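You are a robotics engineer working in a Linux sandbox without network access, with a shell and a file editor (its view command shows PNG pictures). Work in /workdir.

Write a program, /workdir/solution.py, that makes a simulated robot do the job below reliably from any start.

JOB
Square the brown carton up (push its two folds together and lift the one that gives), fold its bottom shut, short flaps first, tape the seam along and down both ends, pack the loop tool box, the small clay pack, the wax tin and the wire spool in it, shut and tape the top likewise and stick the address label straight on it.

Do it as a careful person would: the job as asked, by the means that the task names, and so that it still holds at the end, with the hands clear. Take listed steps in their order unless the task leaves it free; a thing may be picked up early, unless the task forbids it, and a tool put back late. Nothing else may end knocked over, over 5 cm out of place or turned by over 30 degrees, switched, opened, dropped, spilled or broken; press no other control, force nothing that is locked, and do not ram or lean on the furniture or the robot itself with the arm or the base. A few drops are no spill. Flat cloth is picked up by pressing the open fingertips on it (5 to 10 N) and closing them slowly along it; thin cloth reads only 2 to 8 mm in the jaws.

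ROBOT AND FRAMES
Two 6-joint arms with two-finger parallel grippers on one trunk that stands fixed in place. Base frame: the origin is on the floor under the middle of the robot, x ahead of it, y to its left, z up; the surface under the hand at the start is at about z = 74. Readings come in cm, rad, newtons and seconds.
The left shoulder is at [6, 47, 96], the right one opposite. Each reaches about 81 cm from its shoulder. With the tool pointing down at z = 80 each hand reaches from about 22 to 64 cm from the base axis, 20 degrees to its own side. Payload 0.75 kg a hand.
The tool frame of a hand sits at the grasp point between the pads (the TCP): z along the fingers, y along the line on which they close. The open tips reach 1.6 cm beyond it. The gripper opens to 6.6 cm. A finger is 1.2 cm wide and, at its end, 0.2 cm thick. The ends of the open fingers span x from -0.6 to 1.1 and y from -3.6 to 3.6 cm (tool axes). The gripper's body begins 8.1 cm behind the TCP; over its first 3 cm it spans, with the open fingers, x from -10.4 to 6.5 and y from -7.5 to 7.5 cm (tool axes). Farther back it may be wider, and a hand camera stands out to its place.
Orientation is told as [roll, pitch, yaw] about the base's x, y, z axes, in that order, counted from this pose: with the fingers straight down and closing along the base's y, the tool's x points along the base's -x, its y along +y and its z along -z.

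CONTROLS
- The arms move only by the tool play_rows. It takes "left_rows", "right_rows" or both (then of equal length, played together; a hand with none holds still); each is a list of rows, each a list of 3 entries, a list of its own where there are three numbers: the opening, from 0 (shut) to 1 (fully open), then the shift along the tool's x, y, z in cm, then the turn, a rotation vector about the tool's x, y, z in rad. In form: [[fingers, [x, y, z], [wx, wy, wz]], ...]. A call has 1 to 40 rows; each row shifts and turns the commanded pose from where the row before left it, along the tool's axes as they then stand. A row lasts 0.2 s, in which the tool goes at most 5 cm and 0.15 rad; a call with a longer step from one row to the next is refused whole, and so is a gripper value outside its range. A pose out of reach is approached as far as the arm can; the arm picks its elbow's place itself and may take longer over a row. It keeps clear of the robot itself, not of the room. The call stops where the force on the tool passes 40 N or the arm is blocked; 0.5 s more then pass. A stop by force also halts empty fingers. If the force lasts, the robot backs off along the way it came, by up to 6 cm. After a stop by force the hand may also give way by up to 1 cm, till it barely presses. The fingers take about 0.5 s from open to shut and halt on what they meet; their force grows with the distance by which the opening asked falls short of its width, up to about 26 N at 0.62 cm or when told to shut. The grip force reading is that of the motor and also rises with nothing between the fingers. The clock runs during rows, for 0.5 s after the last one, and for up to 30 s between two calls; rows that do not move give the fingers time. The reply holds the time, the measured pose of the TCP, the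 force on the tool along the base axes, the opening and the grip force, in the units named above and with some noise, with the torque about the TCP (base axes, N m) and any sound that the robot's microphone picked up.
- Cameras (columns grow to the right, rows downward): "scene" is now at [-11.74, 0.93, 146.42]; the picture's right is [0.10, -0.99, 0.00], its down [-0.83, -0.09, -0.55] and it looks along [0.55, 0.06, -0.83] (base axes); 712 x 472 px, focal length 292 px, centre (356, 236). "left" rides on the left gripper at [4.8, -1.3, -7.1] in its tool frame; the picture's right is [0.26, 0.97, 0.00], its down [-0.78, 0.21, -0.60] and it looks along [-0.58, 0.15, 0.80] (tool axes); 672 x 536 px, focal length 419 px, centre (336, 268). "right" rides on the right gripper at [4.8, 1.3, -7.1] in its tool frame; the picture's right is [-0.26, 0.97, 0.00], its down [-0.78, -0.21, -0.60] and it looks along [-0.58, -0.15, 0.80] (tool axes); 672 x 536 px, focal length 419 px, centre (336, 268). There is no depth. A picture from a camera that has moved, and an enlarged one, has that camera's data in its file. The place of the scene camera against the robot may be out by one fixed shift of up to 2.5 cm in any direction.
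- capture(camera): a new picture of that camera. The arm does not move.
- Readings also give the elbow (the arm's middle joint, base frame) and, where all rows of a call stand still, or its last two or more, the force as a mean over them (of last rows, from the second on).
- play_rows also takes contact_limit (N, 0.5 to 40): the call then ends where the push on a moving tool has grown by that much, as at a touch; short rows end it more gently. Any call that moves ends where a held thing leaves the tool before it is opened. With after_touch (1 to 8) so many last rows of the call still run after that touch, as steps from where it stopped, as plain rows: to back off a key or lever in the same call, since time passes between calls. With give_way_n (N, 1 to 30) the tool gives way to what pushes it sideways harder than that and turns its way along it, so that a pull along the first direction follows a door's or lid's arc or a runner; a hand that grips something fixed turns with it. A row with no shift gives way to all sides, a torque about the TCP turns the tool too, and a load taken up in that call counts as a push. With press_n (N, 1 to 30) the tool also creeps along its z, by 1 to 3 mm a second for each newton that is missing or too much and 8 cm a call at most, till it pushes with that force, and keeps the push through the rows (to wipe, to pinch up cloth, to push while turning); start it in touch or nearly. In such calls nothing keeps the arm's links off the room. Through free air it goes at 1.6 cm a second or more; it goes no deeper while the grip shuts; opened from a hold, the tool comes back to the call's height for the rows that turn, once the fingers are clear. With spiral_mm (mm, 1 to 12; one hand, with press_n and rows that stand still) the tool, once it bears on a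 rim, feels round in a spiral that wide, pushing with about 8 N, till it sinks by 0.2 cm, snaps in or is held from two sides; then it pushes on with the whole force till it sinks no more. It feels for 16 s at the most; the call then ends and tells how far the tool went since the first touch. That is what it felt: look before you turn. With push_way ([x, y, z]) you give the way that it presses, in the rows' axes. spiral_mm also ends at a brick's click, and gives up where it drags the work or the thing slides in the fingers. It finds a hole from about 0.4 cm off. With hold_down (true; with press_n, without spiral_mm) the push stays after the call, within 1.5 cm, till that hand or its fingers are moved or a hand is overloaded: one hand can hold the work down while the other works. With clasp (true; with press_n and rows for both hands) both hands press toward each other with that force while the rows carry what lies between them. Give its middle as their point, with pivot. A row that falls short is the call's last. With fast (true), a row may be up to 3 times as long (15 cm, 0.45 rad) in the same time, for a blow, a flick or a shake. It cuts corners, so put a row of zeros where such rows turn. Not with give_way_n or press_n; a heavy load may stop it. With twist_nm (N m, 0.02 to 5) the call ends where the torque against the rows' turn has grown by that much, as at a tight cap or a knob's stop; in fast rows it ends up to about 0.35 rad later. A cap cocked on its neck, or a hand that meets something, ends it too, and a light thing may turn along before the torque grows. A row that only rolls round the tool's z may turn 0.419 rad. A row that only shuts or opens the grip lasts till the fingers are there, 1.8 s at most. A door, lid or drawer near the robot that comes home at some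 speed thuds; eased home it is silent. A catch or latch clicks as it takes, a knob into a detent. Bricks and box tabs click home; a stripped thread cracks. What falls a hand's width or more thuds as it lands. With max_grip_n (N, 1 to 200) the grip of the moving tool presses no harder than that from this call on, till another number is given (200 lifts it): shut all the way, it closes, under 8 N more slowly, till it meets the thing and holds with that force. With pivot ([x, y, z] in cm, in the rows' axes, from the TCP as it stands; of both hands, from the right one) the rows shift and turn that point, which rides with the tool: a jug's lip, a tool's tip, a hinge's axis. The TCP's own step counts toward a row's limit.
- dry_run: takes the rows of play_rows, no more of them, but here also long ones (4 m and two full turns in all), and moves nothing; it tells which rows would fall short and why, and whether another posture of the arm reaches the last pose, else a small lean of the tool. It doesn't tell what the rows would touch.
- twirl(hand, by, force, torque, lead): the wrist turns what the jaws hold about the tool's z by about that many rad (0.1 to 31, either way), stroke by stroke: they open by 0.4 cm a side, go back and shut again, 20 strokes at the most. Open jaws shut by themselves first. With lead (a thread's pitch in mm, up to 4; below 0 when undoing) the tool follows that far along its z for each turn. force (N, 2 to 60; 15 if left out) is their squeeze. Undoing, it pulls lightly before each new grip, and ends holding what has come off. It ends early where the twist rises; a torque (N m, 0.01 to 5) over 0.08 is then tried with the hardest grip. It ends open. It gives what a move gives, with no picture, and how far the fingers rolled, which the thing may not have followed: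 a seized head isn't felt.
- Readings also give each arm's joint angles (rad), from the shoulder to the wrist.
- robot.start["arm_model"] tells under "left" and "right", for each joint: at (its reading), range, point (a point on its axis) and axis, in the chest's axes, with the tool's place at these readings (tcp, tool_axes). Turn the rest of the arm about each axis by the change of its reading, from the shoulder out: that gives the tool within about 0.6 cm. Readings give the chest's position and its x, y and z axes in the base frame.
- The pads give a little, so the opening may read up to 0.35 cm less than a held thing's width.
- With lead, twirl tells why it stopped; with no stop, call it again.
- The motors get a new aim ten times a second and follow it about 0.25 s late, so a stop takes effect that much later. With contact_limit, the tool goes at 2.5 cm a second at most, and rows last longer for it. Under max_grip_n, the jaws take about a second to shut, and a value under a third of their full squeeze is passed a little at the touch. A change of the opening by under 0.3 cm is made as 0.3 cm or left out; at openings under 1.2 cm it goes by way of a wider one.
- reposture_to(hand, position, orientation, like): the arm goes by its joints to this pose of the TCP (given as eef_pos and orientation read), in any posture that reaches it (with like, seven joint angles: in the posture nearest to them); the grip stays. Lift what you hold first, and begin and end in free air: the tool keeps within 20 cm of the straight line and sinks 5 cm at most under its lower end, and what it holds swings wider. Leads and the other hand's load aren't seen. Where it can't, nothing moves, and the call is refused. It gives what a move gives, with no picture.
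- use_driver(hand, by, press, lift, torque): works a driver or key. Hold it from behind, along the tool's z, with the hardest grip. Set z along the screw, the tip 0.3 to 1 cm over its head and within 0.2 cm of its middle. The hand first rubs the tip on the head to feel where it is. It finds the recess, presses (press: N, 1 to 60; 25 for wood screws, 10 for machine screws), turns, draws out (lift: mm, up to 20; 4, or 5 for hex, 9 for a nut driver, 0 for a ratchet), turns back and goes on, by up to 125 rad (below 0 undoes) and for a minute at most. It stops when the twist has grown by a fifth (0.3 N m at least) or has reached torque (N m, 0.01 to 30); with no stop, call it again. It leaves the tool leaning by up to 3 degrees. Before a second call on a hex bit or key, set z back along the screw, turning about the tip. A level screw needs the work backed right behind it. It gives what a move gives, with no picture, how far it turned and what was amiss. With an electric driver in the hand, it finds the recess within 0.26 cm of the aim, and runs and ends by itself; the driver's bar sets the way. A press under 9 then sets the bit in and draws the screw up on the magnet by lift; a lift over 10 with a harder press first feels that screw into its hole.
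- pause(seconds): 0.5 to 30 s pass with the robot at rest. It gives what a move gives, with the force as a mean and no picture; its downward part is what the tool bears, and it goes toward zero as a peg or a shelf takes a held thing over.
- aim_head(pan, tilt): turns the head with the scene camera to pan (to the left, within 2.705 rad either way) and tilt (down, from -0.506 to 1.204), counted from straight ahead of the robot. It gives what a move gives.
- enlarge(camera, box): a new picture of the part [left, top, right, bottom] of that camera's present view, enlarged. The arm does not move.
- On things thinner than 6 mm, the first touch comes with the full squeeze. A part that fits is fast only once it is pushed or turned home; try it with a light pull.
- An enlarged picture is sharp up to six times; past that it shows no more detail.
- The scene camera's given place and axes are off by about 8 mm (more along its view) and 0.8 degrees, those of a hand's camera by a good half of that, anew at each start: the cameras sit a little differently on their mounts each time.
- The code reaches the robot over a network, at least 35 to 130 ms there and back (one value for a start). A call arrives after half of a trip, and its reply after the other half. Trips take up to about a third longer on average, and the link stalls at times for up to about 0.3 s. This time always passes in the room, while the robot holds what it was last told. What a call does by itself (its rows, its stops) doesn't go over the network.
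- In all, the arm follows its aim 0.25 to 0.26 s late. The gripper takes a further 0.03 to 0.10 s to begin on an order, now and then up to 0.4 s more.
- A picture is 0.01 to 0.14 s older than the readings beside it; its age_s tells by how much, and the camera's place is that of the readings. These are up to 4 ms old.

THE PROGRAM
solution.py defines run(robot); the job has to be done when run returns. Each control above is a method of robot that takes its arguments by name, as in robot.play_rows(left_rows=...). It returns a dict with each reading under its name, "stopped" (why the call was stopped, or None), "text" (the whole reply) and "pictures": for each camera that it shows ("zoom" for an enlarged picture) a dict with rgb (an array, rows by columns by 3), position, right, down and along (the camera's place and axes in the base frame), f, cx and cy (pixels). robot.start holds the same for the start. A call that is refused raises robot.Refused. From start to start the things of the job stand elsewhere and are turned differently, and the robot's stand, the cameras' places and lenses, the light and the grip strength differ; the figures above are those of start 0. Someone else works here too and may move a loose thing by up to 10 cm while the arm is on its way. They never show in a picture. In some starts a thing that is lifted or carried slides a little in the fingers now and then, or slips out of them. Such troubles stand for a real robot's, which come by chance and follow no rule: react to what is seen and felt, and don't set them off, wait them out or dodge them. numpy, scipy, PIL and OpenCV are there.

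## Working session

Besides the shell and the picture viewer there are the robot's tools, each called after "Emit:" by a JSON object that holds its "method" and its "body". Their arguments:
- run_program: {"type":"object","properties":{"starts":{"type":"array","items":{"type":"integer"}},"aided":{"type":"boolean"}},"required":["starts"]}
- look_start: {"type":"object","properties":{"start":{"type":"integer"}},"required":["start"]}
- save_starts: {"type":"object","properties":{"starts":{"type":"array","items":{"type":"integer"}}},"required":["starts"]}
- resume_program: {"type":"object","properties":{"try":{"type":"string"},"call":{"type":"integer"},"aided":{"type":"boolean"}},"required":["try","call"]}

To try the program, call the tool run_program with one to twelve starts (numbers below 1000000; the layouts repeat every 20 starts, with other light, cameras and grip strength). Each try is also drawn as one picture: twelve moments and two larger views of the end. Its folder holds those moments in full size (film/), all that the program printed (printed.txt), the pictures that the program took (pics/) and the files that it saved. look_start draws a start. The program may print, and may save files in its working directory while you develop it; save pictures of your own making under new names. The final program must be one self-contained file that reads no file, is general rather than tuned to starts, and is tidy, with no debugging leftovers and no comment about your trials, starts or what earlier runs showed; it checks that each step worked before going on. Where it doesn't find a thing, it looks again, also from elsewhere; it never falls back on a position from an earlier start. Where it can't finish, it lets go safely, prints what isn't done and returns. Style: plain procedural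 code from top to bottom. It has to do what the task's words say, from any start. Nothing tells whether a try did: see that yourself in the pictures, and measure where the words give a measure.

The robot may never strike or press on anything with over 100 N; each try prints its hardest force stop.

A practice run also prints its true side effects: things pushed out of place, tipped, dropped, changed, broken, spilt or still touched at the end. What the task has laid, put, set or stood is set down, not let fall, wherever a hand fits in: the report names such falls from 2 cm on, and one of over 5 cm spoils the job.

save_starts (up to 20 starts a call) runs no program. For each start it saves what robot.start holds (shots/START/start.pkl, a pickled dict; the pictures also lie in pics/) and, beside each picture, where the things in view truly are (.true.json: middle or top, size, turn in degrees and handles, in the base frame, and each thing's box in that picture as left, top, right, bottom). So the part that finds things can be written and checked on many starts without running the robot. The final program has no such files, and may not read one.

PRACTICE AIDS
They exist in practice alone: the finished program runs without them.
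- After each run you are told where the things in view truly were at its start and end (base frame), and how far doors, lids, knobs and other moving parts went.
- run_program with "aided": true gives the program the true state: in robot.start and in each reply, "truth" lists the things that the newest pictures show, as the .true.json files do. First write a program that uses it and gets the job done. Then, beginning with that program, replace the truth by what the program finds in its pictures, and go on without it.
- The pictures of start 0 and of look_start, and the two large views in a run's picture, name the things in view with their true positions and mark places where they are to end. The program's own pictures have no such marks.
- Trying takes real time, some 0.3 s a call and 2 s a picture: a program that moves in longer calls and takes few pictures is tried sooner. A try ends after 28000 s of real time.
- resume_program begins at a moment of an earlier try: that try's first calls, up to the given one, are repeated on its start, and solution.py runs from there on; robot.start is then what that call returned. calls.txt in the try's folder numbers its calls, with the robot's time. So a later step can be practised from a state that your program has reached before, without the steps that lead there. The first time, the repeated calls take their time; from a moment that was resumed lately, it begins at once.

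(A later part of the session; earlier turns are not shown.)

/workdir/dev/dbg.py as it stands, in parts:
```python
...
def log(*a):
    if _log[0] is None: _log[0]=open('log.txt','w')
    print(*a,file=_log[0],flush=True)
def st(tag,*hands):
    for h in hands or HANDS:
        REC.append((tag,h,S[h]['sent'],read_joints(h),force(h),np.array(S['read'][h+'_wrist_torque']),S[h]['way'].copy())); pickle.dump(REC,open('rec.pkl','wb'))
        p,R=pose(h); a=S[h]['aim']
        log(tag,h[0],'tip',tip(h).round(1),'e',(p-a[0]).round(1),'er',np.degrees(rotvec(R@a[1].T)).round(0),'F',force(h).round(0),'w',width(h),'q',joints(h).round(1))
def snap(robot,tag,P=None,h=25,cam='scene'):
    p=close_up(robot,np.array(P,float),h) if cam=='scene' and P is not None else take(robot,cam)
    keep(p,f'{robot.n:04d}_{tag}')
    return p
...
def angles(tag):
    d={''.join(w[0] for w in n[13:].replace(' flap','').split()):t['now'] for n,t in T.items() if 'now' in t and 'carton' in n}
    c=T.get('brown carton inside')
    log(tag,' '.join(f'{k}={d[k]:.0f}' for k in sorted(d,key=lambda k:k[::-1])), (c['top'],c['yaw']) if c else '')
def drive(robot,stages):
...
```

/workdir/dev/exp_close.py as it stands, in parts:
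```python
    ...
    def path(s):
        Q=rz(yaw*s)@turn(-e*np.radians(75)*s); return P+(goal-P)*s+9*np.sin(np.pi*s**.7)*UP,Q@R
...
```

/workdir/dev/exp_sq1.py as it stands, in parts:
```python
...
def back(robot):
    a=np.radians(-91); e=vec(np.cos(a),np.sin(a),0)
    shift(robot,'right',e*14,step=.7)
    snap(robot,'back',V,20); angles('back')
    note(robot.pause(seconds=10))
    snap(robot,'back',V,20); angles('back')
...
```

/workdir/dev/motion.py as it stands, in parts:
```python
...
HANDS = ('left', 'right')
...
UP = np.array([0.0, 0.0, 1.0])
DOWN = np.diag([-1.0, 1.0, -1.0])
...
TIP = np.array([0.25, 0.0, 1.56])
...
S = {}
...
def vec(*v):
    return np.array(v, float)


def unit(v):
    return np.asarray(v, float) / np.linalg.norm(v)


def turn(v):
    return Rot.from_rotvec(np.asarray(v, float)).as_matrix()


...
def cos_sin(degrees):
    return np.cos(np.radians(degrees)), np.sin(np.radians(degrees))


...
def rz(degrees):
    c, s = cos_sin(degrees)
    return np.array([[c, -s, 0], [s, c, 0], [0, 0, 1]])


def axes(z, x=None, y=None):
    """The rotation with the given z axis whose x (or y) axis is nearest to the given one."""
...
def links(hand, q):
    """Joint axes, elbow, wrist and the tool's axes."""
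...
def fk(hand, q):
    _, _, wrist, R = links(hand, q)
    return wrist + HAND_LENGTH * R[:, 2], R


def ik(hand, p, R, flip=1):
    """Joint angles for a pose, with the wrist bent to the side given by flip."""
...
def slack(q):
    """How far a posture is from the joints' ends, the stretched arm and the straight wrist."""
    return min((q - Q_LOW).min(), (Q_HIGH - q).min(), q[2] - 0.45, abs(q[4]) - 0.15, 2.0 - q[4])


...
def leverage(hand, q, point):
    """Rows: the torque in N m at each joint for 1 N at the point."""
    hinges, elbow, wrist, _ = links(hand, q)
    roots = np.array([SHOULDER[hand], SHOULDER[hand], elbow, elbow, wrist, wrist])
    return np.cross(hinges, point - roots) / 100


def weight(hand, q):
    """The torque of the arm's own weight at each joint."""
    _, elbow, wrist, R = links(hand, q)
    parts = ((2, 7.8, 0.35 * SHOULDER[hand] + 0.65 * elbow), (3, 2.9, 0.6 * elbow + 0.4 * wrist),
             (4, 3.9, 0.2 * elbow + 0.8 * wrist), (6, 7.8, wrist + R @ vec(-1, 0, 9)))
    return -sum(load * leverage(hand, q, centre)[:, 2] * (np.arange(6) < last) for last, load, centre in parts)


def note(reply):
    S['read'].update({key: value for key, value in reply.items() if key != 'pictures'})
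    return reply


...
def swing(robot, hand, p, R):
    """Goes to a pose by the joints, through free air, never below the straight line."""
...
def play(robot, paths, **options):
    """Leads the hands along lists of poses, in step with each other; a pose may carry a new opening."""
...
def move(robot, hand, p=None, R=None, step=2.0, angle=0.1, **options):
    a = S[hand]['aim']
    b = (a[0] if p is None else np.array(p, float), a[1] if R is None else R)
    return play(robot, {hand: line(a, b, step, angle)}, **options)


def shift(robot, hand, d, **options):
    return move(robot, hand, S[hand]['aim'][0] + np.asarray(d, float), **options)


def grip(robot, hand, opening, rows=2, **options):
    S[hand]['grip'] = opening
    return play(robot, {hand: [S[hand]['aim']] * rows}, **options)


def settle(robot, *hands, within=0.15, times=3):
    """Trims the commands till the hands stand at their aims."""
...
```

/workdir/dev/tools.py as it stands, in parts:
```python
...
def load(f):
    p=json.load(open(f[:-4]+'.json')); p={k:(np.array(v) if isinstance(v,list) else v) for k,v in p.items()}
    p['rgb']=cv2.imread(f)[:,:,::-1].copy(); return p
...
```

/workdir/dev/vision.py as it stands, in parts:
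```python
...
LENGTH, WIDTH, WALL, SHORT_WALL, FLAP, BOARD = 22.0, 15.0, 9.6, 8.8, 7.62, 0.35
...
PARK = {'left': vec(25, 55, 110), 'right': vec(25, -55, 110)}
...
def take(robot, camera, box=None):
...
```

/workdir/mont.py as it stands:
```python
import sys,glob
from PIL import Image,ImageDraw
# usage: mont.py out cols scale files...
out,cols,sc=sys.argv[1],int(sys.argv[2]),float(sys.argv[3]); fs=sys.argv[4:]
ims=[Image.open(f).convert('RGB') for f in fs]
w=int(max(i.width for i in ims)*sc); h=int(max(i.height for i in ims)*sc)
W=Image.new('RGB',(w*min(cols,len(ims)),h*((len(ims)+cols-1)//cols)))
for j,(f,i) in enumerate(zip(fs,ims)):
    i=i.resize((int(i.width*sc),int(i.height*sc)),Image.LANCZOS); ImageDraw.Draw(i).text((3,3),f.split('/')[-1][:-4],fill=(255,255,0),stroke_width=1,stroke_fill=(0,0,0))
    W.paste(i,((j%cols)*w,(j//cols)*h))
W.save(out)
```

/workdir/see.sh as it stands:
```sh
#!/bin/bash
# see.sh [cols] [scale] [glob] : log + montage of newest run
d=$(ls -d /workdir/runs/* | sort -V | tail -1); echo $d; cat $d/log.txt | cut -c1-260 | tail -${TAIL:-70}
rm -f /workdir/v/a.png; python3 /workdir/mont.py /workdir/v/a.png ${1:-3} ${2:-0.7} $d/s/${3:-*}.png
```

```bash
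cd /workdir && ./see.sh 4 0.6
```

```text
/workdir/runs/051_start6
touch r tip [ 39.9 -35.2  99.9] e [ 0.  -0.6  0.5] er [-2. -0. -1.] F [-2. -8. -4.] w 2.35 q [ 0.7 -0.1  2.8 -2.4  1.2  0.3]
   roller 0.8 0.3 -5.4 [-0.75, -0.16, 0.01] 30.0
  [270] TEXT ['heard: rip']
up r tip [ 39.9 -34.7 103.6] e [-0.  -0.1  0.2] er [-2. -0. -0.] F [  1.  -4. -11.] w 2.35 q [ 0.7 -0.3  2.7 -2.3  1.1  0.1]
   roller 1.2 0.0 -1.8 [-0.74, -0.21, -0.05] 29.8
edge r tip [ 39.4 -29.2 108.5] e [-0.2  0.2  0.7] er [-2. -1.  1.] F [-0. -5. -7.] w 2.35 q [ 0.9 -0.3  2.5 -2.1  1.1 -0.5]
   roller 1.2 0.1 -0.5 [-0.35, 0.1, 0.17] 30.2
  [272] TEXT ['heard: rip']
top r tip [ 39.  -18.2 108.9] e [-0.1  0.   1. ] er [-4. -2.  1.] F [ -2. -10.  -4.] w 2.35 q [ 1.2 -0.   2.2 -1.9  1.2 -1.2]
   roller 1.8 0.6 -1.4 [-0.65, -0.03, 0.11] 29.7
top3 r tip [ 38.8 -11.3 109.3] e [ 0.1 -0.   1.9] er [-5. -3.  1.] F [ -1. -11.   1.] w 2.7 q [ 1.2  0.2  2.  -1.8  1.3 -1.3]
   roller 8.3 1.0 -0.9 [-1.16, 0.09, 0.14] 29.9
l0 [45.94 17.44 94.07] [ 0.37  0.63  1.21  0.71  1.54 -2.02] 0.4604540835427997
  [275] STOP stopped in row 27 (left hand): the arm was blocked (hand on something outside); the commanded pose is now the measured one
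  [275] TEXT ['heard: snap']
top4 r tip [ 37.7   3.3 108.9] e [-0.3  0.3  2.1] er [-0. -3.  2.] F [-2. -8. -4.] w 2.18 q [ 1.4  0.6  1.3 -1.7  1.3 -1.6]
   roller 21.2 0.7 -0.8 [0.21, 0.08, 0.17] 29.8
top4 bb=47 fb=71 lb=89 rb=91 lt=5 bw=88 lw=92 rw=92 ([37.3, 15.5, 90.9], 172.0)
== done tape1 call 279 t 425.7
out0 r tip [ 37.6   7.3 111.1] e [-0.2  0.2  2.4] er [-0. -3.  1.] F [ -2. -11.  -4.] w 2.18 q [ 1.4  0.7  1.  -1.7  1.3 -2. ]
   roller 22.1 0.9 2.5 [0.23, -0.02, 0.16] 30.0
out0 bb=47 fb=71 lb=89 rb=91 lt=5 bw=88 lw=92 rw=92 ([37.3, 15.5, 90.8], 172.0)
out r tip [ 37.4  11.9 111.3] e [-0.1 -0.1  2.6] er [-1. -3.  1.] F [ -3. -14.  -5.] w 2.18 q [ 1.4  1.   0.5 -1.6  1.3 -2.3]
   roller 26.6 1.0 2.7 [0.26, -0.03, 0.03] 29.7
out bb=47 fb=71 lb=89 rb=91 lt=5 bw=88 lw=92 rw=92 ([37.2, 15.5, 90.8], 172.0)
down r tip [ 37.1  14.1 103. ] e [-0.4 -0.2  2. ] er [-1. -3.  1.] F [ 1.  3. -3.] w 2.18 q [ 1.4  1.2  0.4 -1.6  1.3 -2.4]
   roller 24.5 0.7 -2.7 [0.29, 0.12, 0.12] 29.7
down bb=47 fb=71 lb=89 rb=91 lt=4 bw=88 lw=92 rw=92 ([37.2, 15.5, 90.8], 172.0)
press r tip [ 36.8  12.1 101.8] e [-0.8  0.8  0.8] er [-1. -3.  3.] F [ 2. 22. -7.] w 2.18 q [ 1.4  1.   0.8 -1.7  1.3 -2.2]
   roller 22.5 0.4 -3.8 [0.47, 0.19, -0.39] 29.7
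press bb=46 fb=69 lb=88 rb=91 lt=2 bw=88 lw=92 rw=92 ([36.9, 14.2, 90.6], 178.0)
back r tip [ 37.9   4.7 106.1] e [-0.1  0.7  1.3] er [-1. -2.  2.] F [ 3. 11. -7.] w 2.18 q [ 1.4  0.6  1.3 -1.7  1.3 -1.6]
   roller 22.2 0.9 -3.6 [0.19, -0.05, -0.03] 30.1
back bb=46 fb=69 lb=88 rb=91 lt=2 bw=88 lw=92 rw=92 ([37.0, 14.4, 90.6], 178.0)
away r tip [ 37.7   9.1 109.3] e [-0.1  0.1  2.5] er [-0. -3.  2.] F [ -3. -11.  -5.] w 2.18 q [ 1.4  0.8  0.9 -1.7  1.3 -1.8]
   roller 27.0 1.0 -0.5 [0.2, 0.02, 0.15] 30.3
away bb=46 fb=69 lb=88 rb=91 lt=2 bw=88 lw=92 rw=92 ([37.0, 14.4, 90.6], 178.0)
== done tape2 call 291 t 444.4
```

View /workdir/v/a.png

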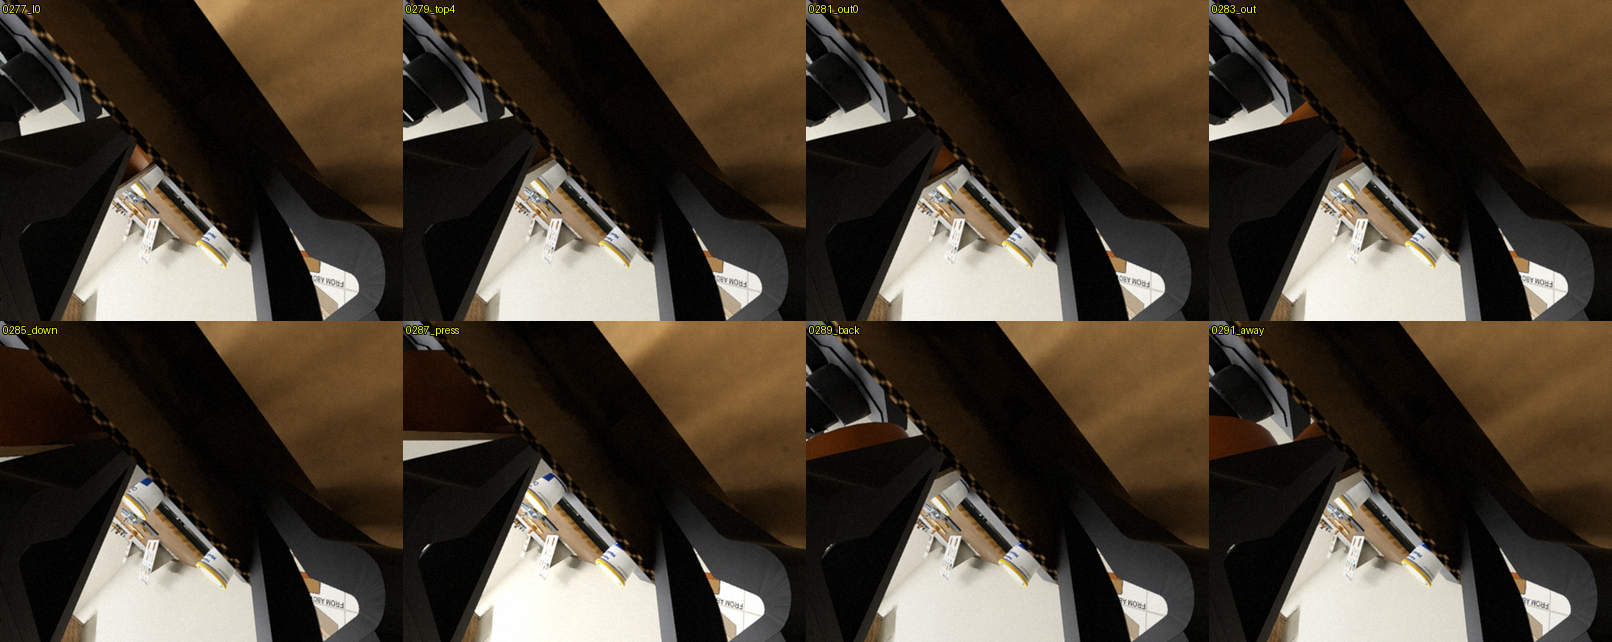

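```bash
cd /workdir && cat > dev/t3.py <<'E'
import sys,pickle,glob; sys.path.insert(0,'/workdir/dev')
from vision import *
np.set_printoptions(precision=2,suppress=True,linewidth=200)
D=[];Tq=[]
for f in sys.argv[1:]:
  for tag,h,sent,q,F,M,way in pickle.load(open(f,'rb')):
    qc=ik(h,*sent); d=qc-q; p,R=fk(h,q); hinges=links(h,q)[0]
    tau=leverage(h,q,p)@F+hinges@M
    print(tag,h[0],'d',np.degrees(d),'tau',tau,'g',weight(h,q),way); D.append(d);Tq.append(tau)
D=np.array(D);Tq=np.array(Tq)
for j in range(6):
    A=np.c_[D[:,j],np.ones(len(D))]; x=np.linalg.lstsq(A,-Tq[:,j],rcond=None)[0]; print(j,x,np.std(A@x+Tq[:,j]))
E
python3 dev/t3.py runs/051_start6/rec.pkl
```

```text
touch r d [ 1.48  0.01 -0.99 -0.14  0.84  2.35] tau [-2.49  1.32  3.33  1.47 -0.03 -0.74] g [-0.    2.79  2.15  0.21 -0.67 -0.04] [ 1.  1. -1.  1.  1. -1.]
up r d [ 0.73 -2.07 -0.97 -0.52 -0.12  2.16] tau [-1.37  3.57  4.27  1.12 -1.3  -0.73] g [-0.    2.39  2.83  0.29 -0.61 -0.04] [ 1. -1. -1.  1. -1. -1.]
edge r d [ 0.48 -1.21 -1.13 -0.44  0.06  0.75] tau [-1.47  2.01  3.54  1.32 -0.43 -0.35] g [-0.    2.62  3.26  0.44 -0.5  -0.02] [ 1.   -0.49 -1.    1.    0.59 -1.  ]
top r d [ 0.89 -0.29 -1.5  -0.53  0.21  1.53] tau [-2.88  0.77  3.61  1.55  1.06 -0.65] g [-0.    4.22  3.13  0.53 -0.45  0.03] [ 1.  1. -1.  1.  1. -1.]
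top3 r d [ 1.09  0.12 -1.21 -0.18  0.12  3.62] tau [-3.11 -0.85  2.42  0.69  1.82 -1.16] g [-0.    5.34  3.22  0.57 -0.4   0.03] [ 1.  1. -1.  1.  1. -1.]
top4 r d [ 0.44 -0.35 -1.2  -1.26  0.29 -1.18] tau [-1.56  1.02  1.99  1.37  1.07  0.21] g [-0.    7.71  3.53  0.65 -0.24  0.04] [ 1.  1. -1.  1.  1. -1.]
out0 r d [ 0.53 -0.68 -0.66 -1.59  0.18 -1.  ] tau [-2.22  0.78  1.82  1.22  1.82  0.23] g [-0.    8.38  3.66  0.69 -0.12  0.05] [ 1.  1. -1.  1.  1. -1.]
out r d [ 0.62  0.5  -3.45 -0.98  0.16 -2.33] tau [-2.58  0.95  1.21  0.85  2.88  0.26] g [-0.    9.25  3.7   0.7   0.05  0.05] [ 1.  1. -1.  1.  1. -1.]
down r d [  0.43   3.76 -11.18  -0.72   0.14  -6.65] tau [ 0.42  2.02  0.83  0.81 -0.77  0.29] g [-0.    9.59  3.69  0.7  -0.01  0.06] [ 1.   1.  -1.  -0.8  1.  -1. ]
press r d [-0.43 -3.87 -1.22 -1.7   0.15 -2.26] tau [ 5.45  4.88  0.43  0.73 -4.18  0.47] g [-0.    9.19  3.6   0.68 -0.16  0.06] [-1.   -1.    1.   -1.   -0.62  1.  ]
back r d [ 0.28 -3.45 -0.04 -1.55  0.29 -0.67] tau [ 2.13  4.6   0.72  0.4  -2.53  0.19] g [-0.    7.98  3.48  0.64 -0.27  0.04] [-1. -1.  1. -1. -1.  1.]
away r d [ 0.73 -0.08 -1.97 -1.23  0.59 -1.38] tau [-1.95  1.33  2.01  1.34  1.9   0.2 ] g [-0.    8.71  3.68  0.69 -0.11  0.04] [ 1.    1.   -1.    1.    0.65 -1.  ]
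0 [260.44  -1.78] 1.3028096013131578
1 [31.48 -1.52] 1.2379416413283695
2 [-8.5 -2.5] 1.1429886135643474
3 [-11.95  -1.26] 0.3306471883248232
4 [-83.28   0.24] 1.9483282202450714
5 [9.57 0.22] 0.27492963322972475
```

```bash
cd /workdir && cp solution.py dev/exp_tape1.py && cat > solution.py <<'E'
import sys; sys.path.insert(0,'/workdir/dev')
from dbg import *
def rnd(robot):
    g=np.random.default_rng(1)
    for h in HANDS:
        s=-SIGN[h]; n=0
        while n<40:
            p=vec(g.uniform(25,50),s*g.uniform(15,50),g.uniform(100,112)); R=turn(g.normal(size=3)*.45)@DOWN
            if slack(ik(h,p,R))<.3: continue
            swing(robot,h,p,R); robot.pause(seconds=.5); note(robot.pause(seconds=.5)); st('r',h); n+=1
def run(robot): drive(robot,[rnd])
E
```

```text
(no output)
```

Emit:
{"method": "run_program", "body": {"starts": [6]}}

```text
start 6: the program ran to its end; ended at 415 s after 240 calls; force stops 0; side effects: none; picture: runs/052_start6/film.png
truly, at the start (base frame, cm): brown carton middle [43.0, -10.7, 74.2], turned -80.0 degrees; loop tool box middle [42.2, 18.3, 75.2], turned 100.0 degrees; brown carton inside top [38.9, -11.4, 81.8], turned -80.0 degrees; small clay pack middle [31.9, 14.1, 75.6], turned -54.0 degrees; wax tin middle [39.5, 36.2, 75.3], turned -137.0 degrees; wire spool middle [30.4, 30.6, 75.7], turned 36.0 degrees; address label middle [55.0, 20.1, 81.5], turned -83.0 degrees; brown carton left bottom flap middle [34.3, -8.7, 74.8], turned to 0.0 degrees (shut 90.0, open 0.0); lid middle [41.0, 47.5, 84.6], turned -90.0 degrees; brown carton front bottom flap middle [34.5, -12.2, 74.2], turned to 0.0 degrees (shut 90.0, open 0.0); brown carton left wall middle [42.4, -7.2, 74.8], turned to 2.0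 degrees (shut 90.0, open 0.0); brown carton left top flap middle [50.5, -5.8, 74.8], turned to 0.0 degrees (shut 90.0, open 0.0); brown carton front top flap middle [51.5, -9.2, 74.2], turned to 0.0 degrees (shut 90.0, open 0.0); shellac tub middle [41.0, 47.5, 79.4], turned -90.0 degrees; brown carton back bottom flap middle [37.1, -27.0, 75.1], turned to 0.0 degrees (shut 90.0, open 0.0); brown carton back wall middle [45.6, -25.5, 75.1], turned to 178.0 degrees (shut 90.0, open 0.0)
truly, at the end (base frame, cm): loop tool box middle [42.2, 18.3, 75.2], turned 100.0 degrees; brown carton inside top [38.9, -11.4, 81.8], turned -80.0 degrees; small clay pack middle [31.9, 14.1, 75.6], turned -54.0 degrees; wax tin middle [39.5, 36.2, 75.3], turned -137.0 degrees; wire spool middle [30.4, 30.6, 75.7], turned 36.0 degrees; address label middle [55.0, 20.1, 81.5], turned -83.0 degrees; lid middle [41.0, -67.0, 84.6], turned -90.0 degrees; lid middle [41.0, 47.5, 84.6], turned -90.0 degrees; red tape gun middle [43.4, -43.3, 76.9], turned 5.0 degrees; clay slip tub middle [41.0, -67.0, 79.4], turned -90.0 degrees; brown carton left bottom flap middle [34.3, -8.7, 74.8], turned to 0.0 degrees (shut 90.0, open 0.0); label feeder middle [57.6, 20.4, 77.7], turned -83.0 degrees; shellac tub middle [41.0, 47.5, 79.4], turned -90.0 degrees; brown carton left wall middle [42.4, -7.2, 74.8], turned to 2.0 degrees (shut 90.0, open 0.0); brown carton back bottom flap middle [37.1, -27.0, 75.1], turned to 0.0 degrees (shut 90.0, open 0.0); brown carton front bottom flap middle [34.5, -12.2, 74.2], turned to 0.0 degrees (shut 90.0, open 0.0)
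truly, parts that move: brown carton left bottom flap turns from 90 (shut) to 0 (open) degrees: 0 at the start, 0 to 0 on the way, 0 at the end; brown carton front bottom flap turns from 90 (shut) to 0 (open) degrees: 0 at the start, 0 to 0 on the way, 0 at the end; brown carton left wall turns from 90 (shut) to 0 (open) degrees: 2 at the start, 2 to 2 on the way, 2 at the end; brown carton left top flap turns from 90 (shut) to 0 (open) degrees: 0 at the start, 0 to 0 on the way, 0 at the end; brown carton front top flap turns from 90 (shut) to 0 (open) degrees: 0 at the start, 0 to 0 on the way, 0 at the end; brown carton back bottom flap turns from 90 (shut) to 0 (open) degrees: 0 at the start, 0 to 0 on the way, 0 at the end; brown carton back wall turns from 90 (shut) to 0 (open) degrees: 178 at the start, 178 to 178 on the way, 178 at the end; brown carton back top flap turns from 90 (shut) to 0 (open) degrees: 0 at the start, 0 to 0 on the way, 0 at the end
```

```bash
cd /workdir && cat > dev/t3.py <<'E'
import sys,pickle,glob; sys.path.insert(0,'/workdir/dev')
from vision import *
np.set_printoptions(precision=2,suppress=True,linewidth=200)
for H in HANDS:
 D=[];Tq=[];Gq=[];W=[]
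 for f in sys.argv[1:]:
  for tag,h,sent,q,F,M,way in pickle.load(open(f,'rb')):
    if h!=H: continue
    qc=ik(h,*sent); d=qc-q; p,R=fk(h,q); hinges=links(h,q)[0]
    tau=leverage(h,q,p)@F+hinges@M
    D.append(d);Tq.append(tau);Gq.append(weight(h,q));W.append(way)
 D=np.array(D);Tq=np.array(Tq);Gq=np.array(Gq);W=np.array(W)
 for j in range(6):
    A=np.c_[D[:,j],Gq[:,j],np.ones(len(D))]; x=np.linalg.lstsq(A,-Tq[:,j],rcond=None)[0]
    B=np.c_[W[:,j],Gq[:,j],np.ones(len(D))]; y=np.linalg.lstsq(B,-Tq[:,j],rcond=None)[0]; z=np.linalg.lstsq(B,np.degrees(D[:,j]),rcond=None)[0]
    print(H,j,'k',x,np.std(A@x+Tq[:,j]).round(2),np.std(Tq[:,j]).round(2),'| tau~way,g',y,np.std(B@y+Tq[:,j]).round(2),'| d~',z,np.std(B@z-np.degrees(D[:,j])).round(2))
E
python3 dev/t3.py $(ls -d runs/* | sort -V | tail -1)/rec.pkl
```

```text
left 0 k [ 1.59  0.   -0.01] 0.38 0.38 | tau~way,g [ 0.09  0.   -0.01] 0.37 | d~ [-0.    0.    0.06] 0.31
left 1 k [-1.26 -0.    0.  ] 0.4 0.4 | tau~way,g [ 0.   -0.    0.02] 0.4 | d~ [ 0.83 -0.23  0.82] 0.18
left 2 k [83.81  1.77 -6.38] 1.17 1.36 | tau~way,g [ 1.29  0.76 -2.85] 0.46 | d~ [ 0.28 -0.5   1.83] 0.36
left 3 k [ 0.81  0.   -0.02] 0.2 0.2 | tau~way,g [ 0.02  0.05 -0.02] 0.2 | d~ [0.06 0.18 0.11] 0.35
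left 4 k [36.08  1.3  -0.04] 0.79 0.84 | tau~way,g [-0.08  0.88  0.02] 0.82 | d~ [ 0.18  0.13 -0.02] 0.33
left 5 k [ 0.51 -0.22 -0.  ] 0.03 0.03 | tau~way,g [ 0.01 -0.09 -0.  ] 0.03 | d~ [0.14 2.32 0.11] 0.34
right 0 k [-4.19 -0.    0.11] 0.42 0.42 | tau~way,g [0.04 0.   0.07] 0.42 | d~ [-0.07  0.    0.59] 0.46
right 1 k [10.06 -0.04 -0.01] 0.42 0.44 | tau~way,g [ 0.14 -0.07  0.13] 0.42 | d~ [ 0.82 -0.18  0.81] 0.31
right 2 k [136.75   0.55  -1.78] 1.04 1.41 | tau~way,g [ 1.35  0.43 -1.8 ] 0.45 | d~ [ 0.27 -0.14  0.35] 0.3
right 3 k [-0.17  0.13  0.01] 0.23 0.23 | tau~way,g [-0.08 -0.01  0.02] 0.22 | d~ [ 0.16  0.64 -0.89] 0.48
right 4 k [-3.21 -0.25 -0.01] 0.87 0.87 | tau~way,g [-0.13 -0.43  0.03] 0.86 | d~ [ 0.23  0.16 -0.1 ] 0.38
right 5 k [-0.47  0.13 -0.  ] 0.03 0.03 | tau~way,g [ 0.01  0.19 -0.01] 0.03 | d~ [-0.01  1.25  0.56] 0.52
```

```bash
cd /workdir && cp dev/exp_tape1.py solution.py; cat dev/layouts.py | head -50; ls v | head -50; cat dev/exp_close.py
```

```text
import json,glob,numpy as np,cv2,pickle
def things(k):
    T={}
    for f in glob.glob(f'/workdir/shots/{k}/pics/*.true.json'):
        d=json.load(open(f))
        for t in (d if isinstance(d,list) else d['things']): T[t['name']]=t
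    return T
if __name__=='__main__':
  tiles=[]; s=3.3
  P=lambda x,y:(int((60-y)*s),int((85-x)*s))
  for k in range(20):
    T=things(k); im=np.full((int(72*s),int(125*s),3),255,np.uint8)
    tub=T.get('shellac tub'); o=np.array(tub['centre'][:2])-[46,52.5] if tub else None
    def rect(c,sz,yaw,col):
        a=np.radians(yaw); e=np.array([np.cos(a),np.sin(a)]); n=np.array([-e[1],e[0]]); c=np.array(c[:2])
        cv2.polylines(im,[np.array([P(*(c+e*i*sz[0]/2+n*j*sz[1]/2)) for i,j in((1,1),(1,-1),(-1,-1),(-1,1))])],True,col,1)
    for n,t in T.items():
        if 'size' in t and 'centre' in t and 'carton' not in n and n!='lid': rect(t['centre'],t['size'],t['yaw'],(0,0,255) if 'feeder' in n else (0,120,0))
    c=T['brown carton inside']; a=np.radians(c['yaw']); e=np.array([np.cos(a),np.sin(a)]); n=np.array([-e[1],e[0]]); O=np.array(c['top'][:2])+4.2*n
    rect(O+7.5*e,(37,24.8),c['yaw'],(0,100,200))
    if o is not None:
        cv2.line(im,P(21+o[0],60),P(21+o[0],-65),(0,0,0)); 
        g=np.array([45.2,-40.25])+o; u=-np.array([np.cos(.183),np.sin(.183)]); w=np.array([u[1],-u[0]])*1
        rol=g-18.8*u; 
        for sg in (1,):
            ww=np.array([-u[1],u[0]])*sg
        rol=g-18.8*u+3.73*ww
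        cv2.circle(im,P(*(rol+10.6*u-6*ww)),int(5.25*s),(255,0,0)); cv2.line(im,P(*(g-2.5*u)),P(*(g+9.5*u)),(255,0,0),3); cv2.circle(im,P(*rol),4,(255,0,0))
    for h in (47,-47): cv2.circle(im,P(6,h),int(58*s),(180,180,180))
    for x in (30,40,50,60):
        for y in range(-40,41,10): cv2.circle(im,P(x,y),1 if y else 2,(0,0,0),-1)
    cv2.putText(im,f'{k} {None if o is None else o.round(0)} {c["yaw"]:.0f}',(5,15),0,.45,(0,0,0)); cv2.rectangle(im,(0,0),(im.shape[1]-1,im.shape[0]-1),(0,0,0))
    tiles.append(im)
  cv2.imwrite('/workdir/v/a.png',np.vstack([np.hstack(tiles[i:i+4]) for i in range(0,20,4)]))
a.png
b.png
m0.png
m1.png
sets.pkl
import sys; sys.path.insert(0,'/workdir/dev')
from dbg import *
def at(t,R): return np.asarray(t,float)-R@TIP
def lean(d,a,x): return axes(np.sin(np.radians(a))*np.asarray(d)-np.cos(np.radians(a))*UP,x=x)
G=vec(1.0,.3,0)
def calib(robot): pass
def drag(robot): pass
def sq1(robot): pass
def sq2(robot): pass
def sq3(robot):
    e,n=S['e'],S['n']
    H=np.array(T['brown carton']['centre'])+G+11*e; a0=T['brown carton left wall']['now']
    R=lean(-e,8,e)
    def arc(a,dz):
        c,s=cos_sin(a); return at(H+(15*c-3)*e+(15*s+.45+dz)*UP,R),R
    S['right']['grip']=.75
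    swing(robot,'right',*arc(a0,6)); move(robot,'right',*arc(a0,1)); settle(robot,'right'); move(robot,'right',*arc(a0,-.3),step=.3); st('on','right'); take(robot,'scene'); angles('on')
    for lo,hi in ((a0,90),(90,110),(110,130),(130,147),(147,120),(120,92)):
        play(robot,{'right':[arc(a,np.interp(a,[100,130],[-.3,0]) if hi>lo else .1) for a in np.linspace(lo,hi,7)[1:]]}); st(hi,'right'); take(robot,'scene'); angles(hi)
    shift(robot,'right',6*UP); swing(robot,'right',PARK['right'],DOWN); snap(robot,'rest',H-11*e+5*UP,25); angles('rest')
def hinge(name): t=TT['brown carton '+name]; return np.array(t['pivot'])+G
def about(P,a,pose):
    Q=turn(a); return P+Q@(pose[0]-P),Q@pose[1]
V=vec(36,-12,90)
def frame():
    b,f=hinge('back bottom flap'),hinge('front bottom flap'); ax=np.array(TT['brown carton back bottom flap']['axis'])
    u=unit(ax*[1,1,0]*np.sign(ax[1])); return (b+f)/2,u,np.cross(u,UP)
def stand(robot):
    swing(robot,'left',PARK['left'],DOWN)
    t=TT['brown carton back bottom flap']; e=S['e']; n=S['n']
    B=turn(-e*np.radians(15))
    P=np.array(t['pivot'])+G-B@n*5.6+1.5*e
    R=B@axes(rz(10)@n,x=e)
    grip(robot,'right',.9)
    yaw=-75-np.degrees(np.arctan2(e[1],e[0])); goal=vec(37,-13,99)+rz(15)@vec(7.5,-1.5,0)
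    def path(s):
        Q=rz(yaw*s)@turn(-e*np.radians(75)*s); return P+(goal-P)*s+9*np.sin(np.pi*s**.7)*UP,Q@R
    ok=ease('right',[path(s) for s in np.linspace(0,1,25)]); log(ok,[ik('right',*path(s)) for s in (0,.5,1)]); assert ok>0
    swing(robot,'right',P-7*R[:,2]+8*UP,R); move(robot,'right',P-7*R[:,2])
    move(robot,'right',P,step=1); settle(robot,'right'); grip(robot,'right',0,4)
    play(robot,{'right':[path(s) for s in np.linspace(0,1,25)[1:]]})
    shift(robot,'right',-2.2*UP,step=.5); st('down','right')
    snap(robot,'down',V,24); angles('down'); log(frame())
def sweep(robot,hand,Hh,d,keys,tag,R0=None):
    def arc(a,r,l):
        c,s=cos_sin(a); R=lean(d,l,d) if R0 is None else R0; return at(Hh+(r*s-.7*c)*d+(r*c+.6*s)*UP,R),R
    p,R=arc(*keys[0]); log('slack',[slack(ik(hand,*arc(*k))).round(2) for k in keys],ik(hand,p,R))
    swing(robot,hand,p+4*UP-5*R[:,2],R); move(robot,hand,p,R); settle(robot,hand)
    for a,b in zip(keys,keys[1:]):
        play(robot,{hand:[arc(*k) for k in np.linspace(a,b,int(abs(a[0]-b[0])/6)+2)[1:]]}); st(b,hand); snap(robot,f'{tag}{b[0]}',V,22); angles(b[0])
SK=[(-15,5.8,30),(30,5.6,30),(80,4,5),(105,3,0),(130,3,0),(90,3,0)]
def short1(robot):
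    c,u,v=frame(); S['left']['grip']=.9
    sweep(robot,'left',c+11*u+1.8*v-.4*UP,-u,SK,'l')
    shift(robot,'left',5*UP); shift(robot,'left',8*u); snap(robot,'rest',V,22); angles('rest')
def pinch(robot,hand,P,R):
    S[hand]['grip']=.5; log('pinch',ik(hand,P,R))
    swing(robot,hand,P-6*R[:,2]+2*UP,R); move(robot,hand,P,R,step=1); settle(robot,hand); grip(robot,hand,0,4); st('pinch',hand)
def let_go(robot,hand):
    grip(robot,hand,.5,3); shift(robot,hand,-6*S[hand]['aim'][1][:,2]+2*UP)
def short2(robot):
    c,u,v=frame()
    pinch(robot,'left',c-7.65*v+6*u+5.8*UP,lean(-u,40,-u))
    let_go(robot,'right'); S['right']['grip']=.9
    sweep(robot,'right',c-11*u-1.8*v-.4*UP,u,SK,'r')
    shift(robot,'right',5*UP); shift(robot,'right',-8*u); snap(robot,'rest',V,22); angles('rest')
def crease(robot,name,d,yaw):
    Hh=hinge(name); R=lean(d,0,rz(yaw)@d); S['right']['grip']=0
    def arc(a,r=3.6):
        c,s=cos_sin(a); return at(Hh+(r*s-.5*c)*d+(r*c+.3*s)*UP,R),R
    p,_=arc(45); swing(robot,'right',p+7*UP,R); move(robot,'right',p); settle(robot,'right')
    for lo,hi in ((45,110),(110,130),(130,145),(145,160)):
        play(robot,{'right':[arc(a) for a in np.linspace(lo,hi,8)[1:]]}); st(hi,'right'); take(robot,'scene'); angles(hi)
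    snap(robot,'deep',V,22); robot.pause(seconds=10)
    play(robot,{'right':[arc(a) for a in np.linspace(160,60,25)[1:]]}); shift(robot,'right',9*UP); snap(robot,'rest',V,22); angles('rest')
def over(robot):
    c,u,v=frame()
    crease(robot,'right bottom flap',u,-45)
    let_go(robot,'left'); swing(robot,'left',PARK['left'],DOWN); take(robot,'scene'); c,u,v=frame()
    crease(robot,'left bottom flap',-u,45)
def long1(robot):
    take(robot,'scene'); c,u,v=frame()
    def arc(h,a,r):
        k=SIGN[h]; d=-k*v; R=lean(k*u,45,d); cs,sn=cos_sin(a)
        return at(c-7.65*d-k*.6*u+(r*sn-1.0*cs)*d+(r*cs+.3*sn)*UP,R),R
    for h in HANDS[::-1]:
        S[h]['grip']=0; p,R=arc(h,-12,5.8); log(h,ik(h,p,R),ik(h,*arc(h,90,5.5)))
        swing(robot,h,p+6*UP-2*R[:,2],R); move(robot,h,p)
    settle(robot,*HANDS)
    for lo,hi in ((-12,20),(20,45),(45,70),(70,90),(90,103)):
        play(robot,{h:[arc(h,a,np.interp(a,[0,90],[5.8,5.2])) for a in np.linspace(lo,hi,7)[1:]] for h in HANDS}); st(hi); snap(robot,'both',V,22); angles(hi)
    robot.pause(seconds=6)
    play(robot,{h:[arc(h,a,5.4) for a in np.linspace(100,30,9)] for h in HANDS})
    shift(robot,'right',6*UP-4*u); swing(robot,'right',PARK['right'],DOWN)
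    shift(robot,'left',6*UP+4*u); snap(robot,'rest',V,22); angles('rest')
def hold(robot):
    c,u,v=frame(); R=lean(-u,45,-u); S['left']['grip']=1
    def P(a): 
        cs,sn=cos_sin(a); return at(c+7.5*u+(5.3*cs+.3)*UP,R),R,min(1,2*(7.65-5.3*sn-.2)/6.6)
    swing(robot,'left',*P(0)[:2]); settle(robot,'left')
    play(robot,{'left':[P(a) for a in np.linspace(40,100,10)]}); st('held','left'); snap(robot,'held',V,22); angles('held')
def run(robot): drive(robot,[calib,drag,sq1,sq2,sq3,stand,short1,short2,over,long1,hold])
```

```bash
cd /workdir && python3 dev/layouts.py
```

```text
(no output)
```

View /workdir/v/a.png

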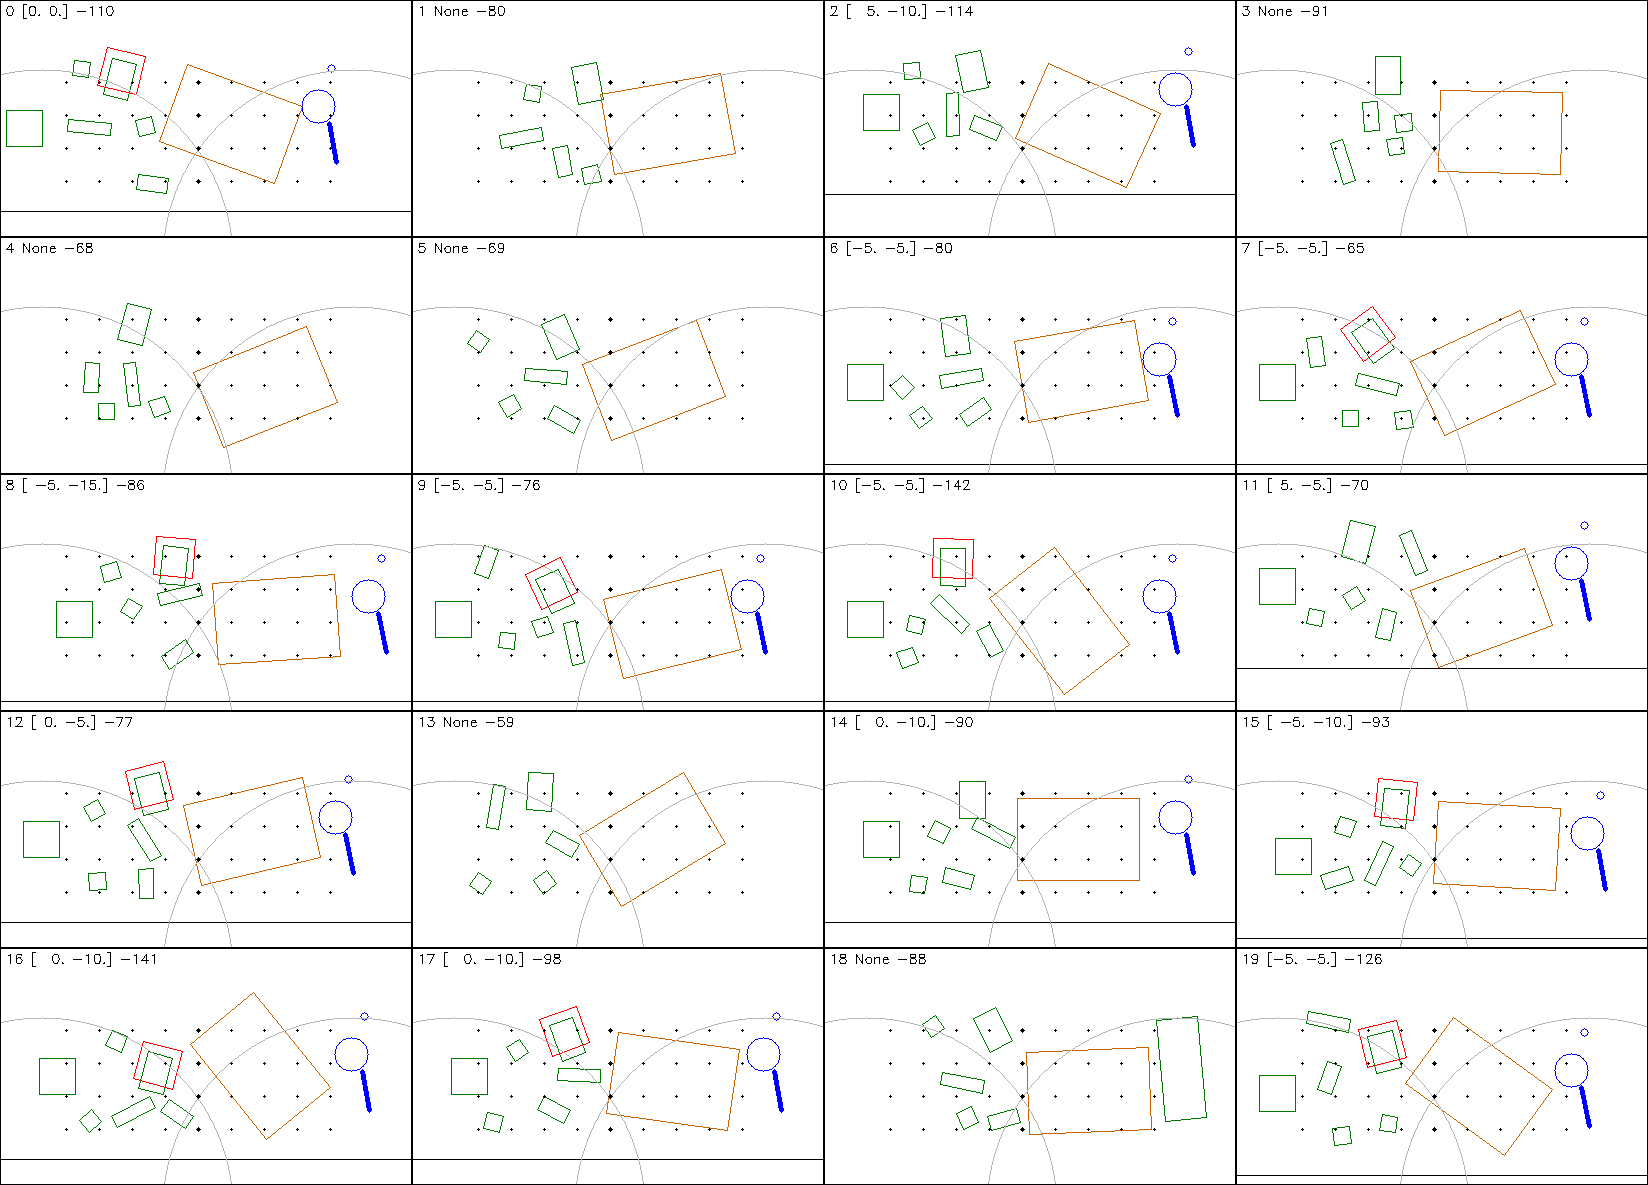

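```bash
cd /workdir
cat > dev/job.py <<'E'
from vision import *

SIDE = {'left': 1, 'right': -1}
OTHER = {'left': 'right', 'right': 'left'}
LEFT = vec(0, 1, 0)
HALF_LENGTH, HALF_WIDTH = 11.15, 7.65


def at(point, R, *opening):
    """The pose that puts the fingertips at a point."""
    return (point - R @ TIP, R, *opening)


def leaning(toward, degrees, x):
    """The tool pointing down, with its wrist leant toward a side."""
    c, s = cos_sin(degrees)
    return axes(-s * np.asarray(toward) - c * UP, x=x)


def approach(robot, hand, p, R, opening=None, by=None):
    """Comes to a pose from a point a little off it, from behind and above if none is given."""
    if opening is not None:
        S[hand]['grip'] = opening
    swing(robot, hand, p + (3 * UP - 5 * R[:, 2] if by is None else by), R)
    move(robot, hand, p, step=1.5)
    settle(robot, hand)


def withdraw(robot, hand, back=6, up=3):
    shift(robot, hand, up * UP - back * S[hand]['aim'][1][:, 2])


def park(robot, *hands):
    for hand in hands:
        swing(robot, hand, PARK[hand], DOWN)


def pinch_long_flap(robot, hand, box, angle=0):
    (c, u, w), k, (cos, sin) = box, SIDE[hand], cos_sin(angle)
    out = cos * UP - sin * k * w
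    R = axes(-0.82 * out - 0.57 * k * u, x=-k * u)
    approach(robot, hand, c + k * (HALF_WIDTH * w + 6 * u) + 6.2 * out, R, 0.6, -7 * R[:, 2])
    grip(robot, hand, 0, 4)


def let_go(robot, hand):
    grip(robot, hand, 0.5, 3)
    withdraw(robot, hand, 7, 1)


def carry_box(robot, hand, box, goal):
    """Takes the light carton, held by a flap, to another place."""
    p, R = S[hand]['aim']
    angle = np.degrees(np.arctan2(np.cross(box[1], goal[1])[2], box[1] @ goal[1]))
    play(robot, {hand: [(box[0] + t * (goal[0] - box[0]) + rz(t * angle) @ (p - box[0]) + min(1, 5 * t, 5 - 5 * t) * 0.8 * UP,
                         rz(t * angle) @ R) for t in np.linspace(0, 1, 16)[1:]]})
    settle(robot, hand)


def fold_short_flap(robot, hand, box):
    """Bends a short flap far into the carton, so that it stays level when it springs back."""
    (c, u, w), k = box, SIDE[hand]

    def arc(angle):
        cos, sin = cos_sin(angle)
        r, aside, lean = (np.interp(angle, *keys) for keys in (([30, 100], [5.8, 3.6]), ([40, 90], [4.8, 0]), ([30, 100], [25, 0])))
        point = c + k * (HALF_LENGTH - r * sin + 0.5 * cos) * u - k * aside * w + (r * cos + 0.3 * sin - 0.4) * UP
        return at(point, leaning(k * LEFT, lean, rz(45 * k) @ (-k * u)))
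    approach(robot, hand, *arc(-18), 0, 6 * UP + k * u)
    for lo, hi in ((-18, 30), (30, 70), (70, 110), (110, 160)):
        play(robot, {hand: [arc(a) for a in np.linspace(lo, hi, 9)[1:]]})
        DEBUG(robot, hi, hand)
    note(robot.pause(seconds=10))
    play(robot, {hand: [arc(a) for a in np.linspace(160, 90, 12)]})
    shift(robot, hand, 10 * UP)


def fold_long_flaps(robot, box, start=0):
    """Pushes both long flaps shut at once, so that the carton stays where it is."""
    c, u, w = box

    def arc(hand, angle):
        k, (cos, sin) = SIDE[hand], cos_sin(angle)
        r = np.interp(angle, [0, 90], [5.8, 5.2])
        inward, height = (r * sin - cos, r * cos + 0.3 * sin) if angle > 0 else (FLAP * sin - 1, FLAP * cos - 1.8)
        return at(c + k * (HALF_WIDTH - inward) * w + height * UP, leaning(k * LEFT, 45, vec(-k, 0, 0)))
    for hand in HANDS:
        approach(robot, hand, *arc(hand, start - 12), 0, 6 * UP + 3 * SIDE[hand] * w)
    for lo, hi in ((start - 12, 20), (20, 60), (60, 103)):
        play(robot, {hand: [arc(hand, a) for a in np.linspace(lo, hi, 9)[1:]] for hand in HANDS})
        DEBUG(robot, hi, *HANDS)
    note(robot.pause(seconds=6))
    play(robot, {hand: [arc(hand, a) for a in np.linspace(100, 30, 9)] for hand in HANDS})
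    for hand in HANDS:
        withdraw(robot, hand, 5, 4)


def hold_seam(robot, box):
    """Holds both long flaps down with the open left hand, one finger on each."""
    c, u, w = box
    R = leaning(u, 45, -u)
    path = [at(c + 7.5 * u + (5.3 * cos + 0.3) * UP, R, min(1, (HALF_WIDTH - 5.3 * sin - 0.2) / 3.3))
            for cos, sin in map(cos_sin, np.linspace(40, 104, 10))]
    approach(robot, 'left', *path[0], 3 * UP)
    play(robot, {'left': path})


def DEBUG(robot, *a): pass
E
cat > solution.py <<'E'
import sys; sys.path.insert(0,'/workdir/dev')
from dbg import *
import job; from job import *
G=vec(1.0,.3,0); V=vec(36,-4,88)
def DEBUG(robot,tag,*hands):
    st(tag,*hands); snap(robot,str(tag),V,19); angles(tag)
job.DEBUG=DEBUG
def hinge(name): t=TT['brown carton '+name]; return np.array(t['pivot'])+G
def frame(robot,end='bottom'):
    take(robot,'scene')
    b,f=hinge(f'back {end} flap'),hinge(f'front {end} flap'); ax=np.array(TT[f'brown carton back {end} flap']['axis'])
    u=unit(ax*[1,1,0]*np.sign(ax[1])); log('frame',(b+f)/2,np.degrees(np.arctan2(-u[0],u[1]))); return (b+f)/2,u,np.cross(u,UP)
def stand(robot): pass
def place(robot):
    let_go(robot,'right'); box=frame(robot); u=rz(35)@LEFT; goal=vec(36,-4,box[0][2]),u,np.cross(u,UP)
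    pinch_long_flap(robot,'right',box); carry_box(robot,'right',box,goal); DEBUG(robot,'placed','right')
def shortl(robot):
    fold_short_flap(robot,'left',frame(robot))
def shortr(robot):
    box=frame(robot); pinch_long_flap(robot,'left',box); let_go(robot,'right'); DEBUG(robot,'swap','left')
    fold_short_flap(robot,'right',frame(robot)); let_go(robot,'left'); DEBUG(robot,'rest')
def longs(robot):
    fold_long_flaps(robot,frame(robot)); park(robot,'right'); hold_seam(robot,frame(robot)); DEBUG(robot,'held','left')
def run(robot): drive(robot,[stand,place,shortl,shortr,longs])
E
echo "036_start6 stand" > resume.txt
```

```text
(no output)
```

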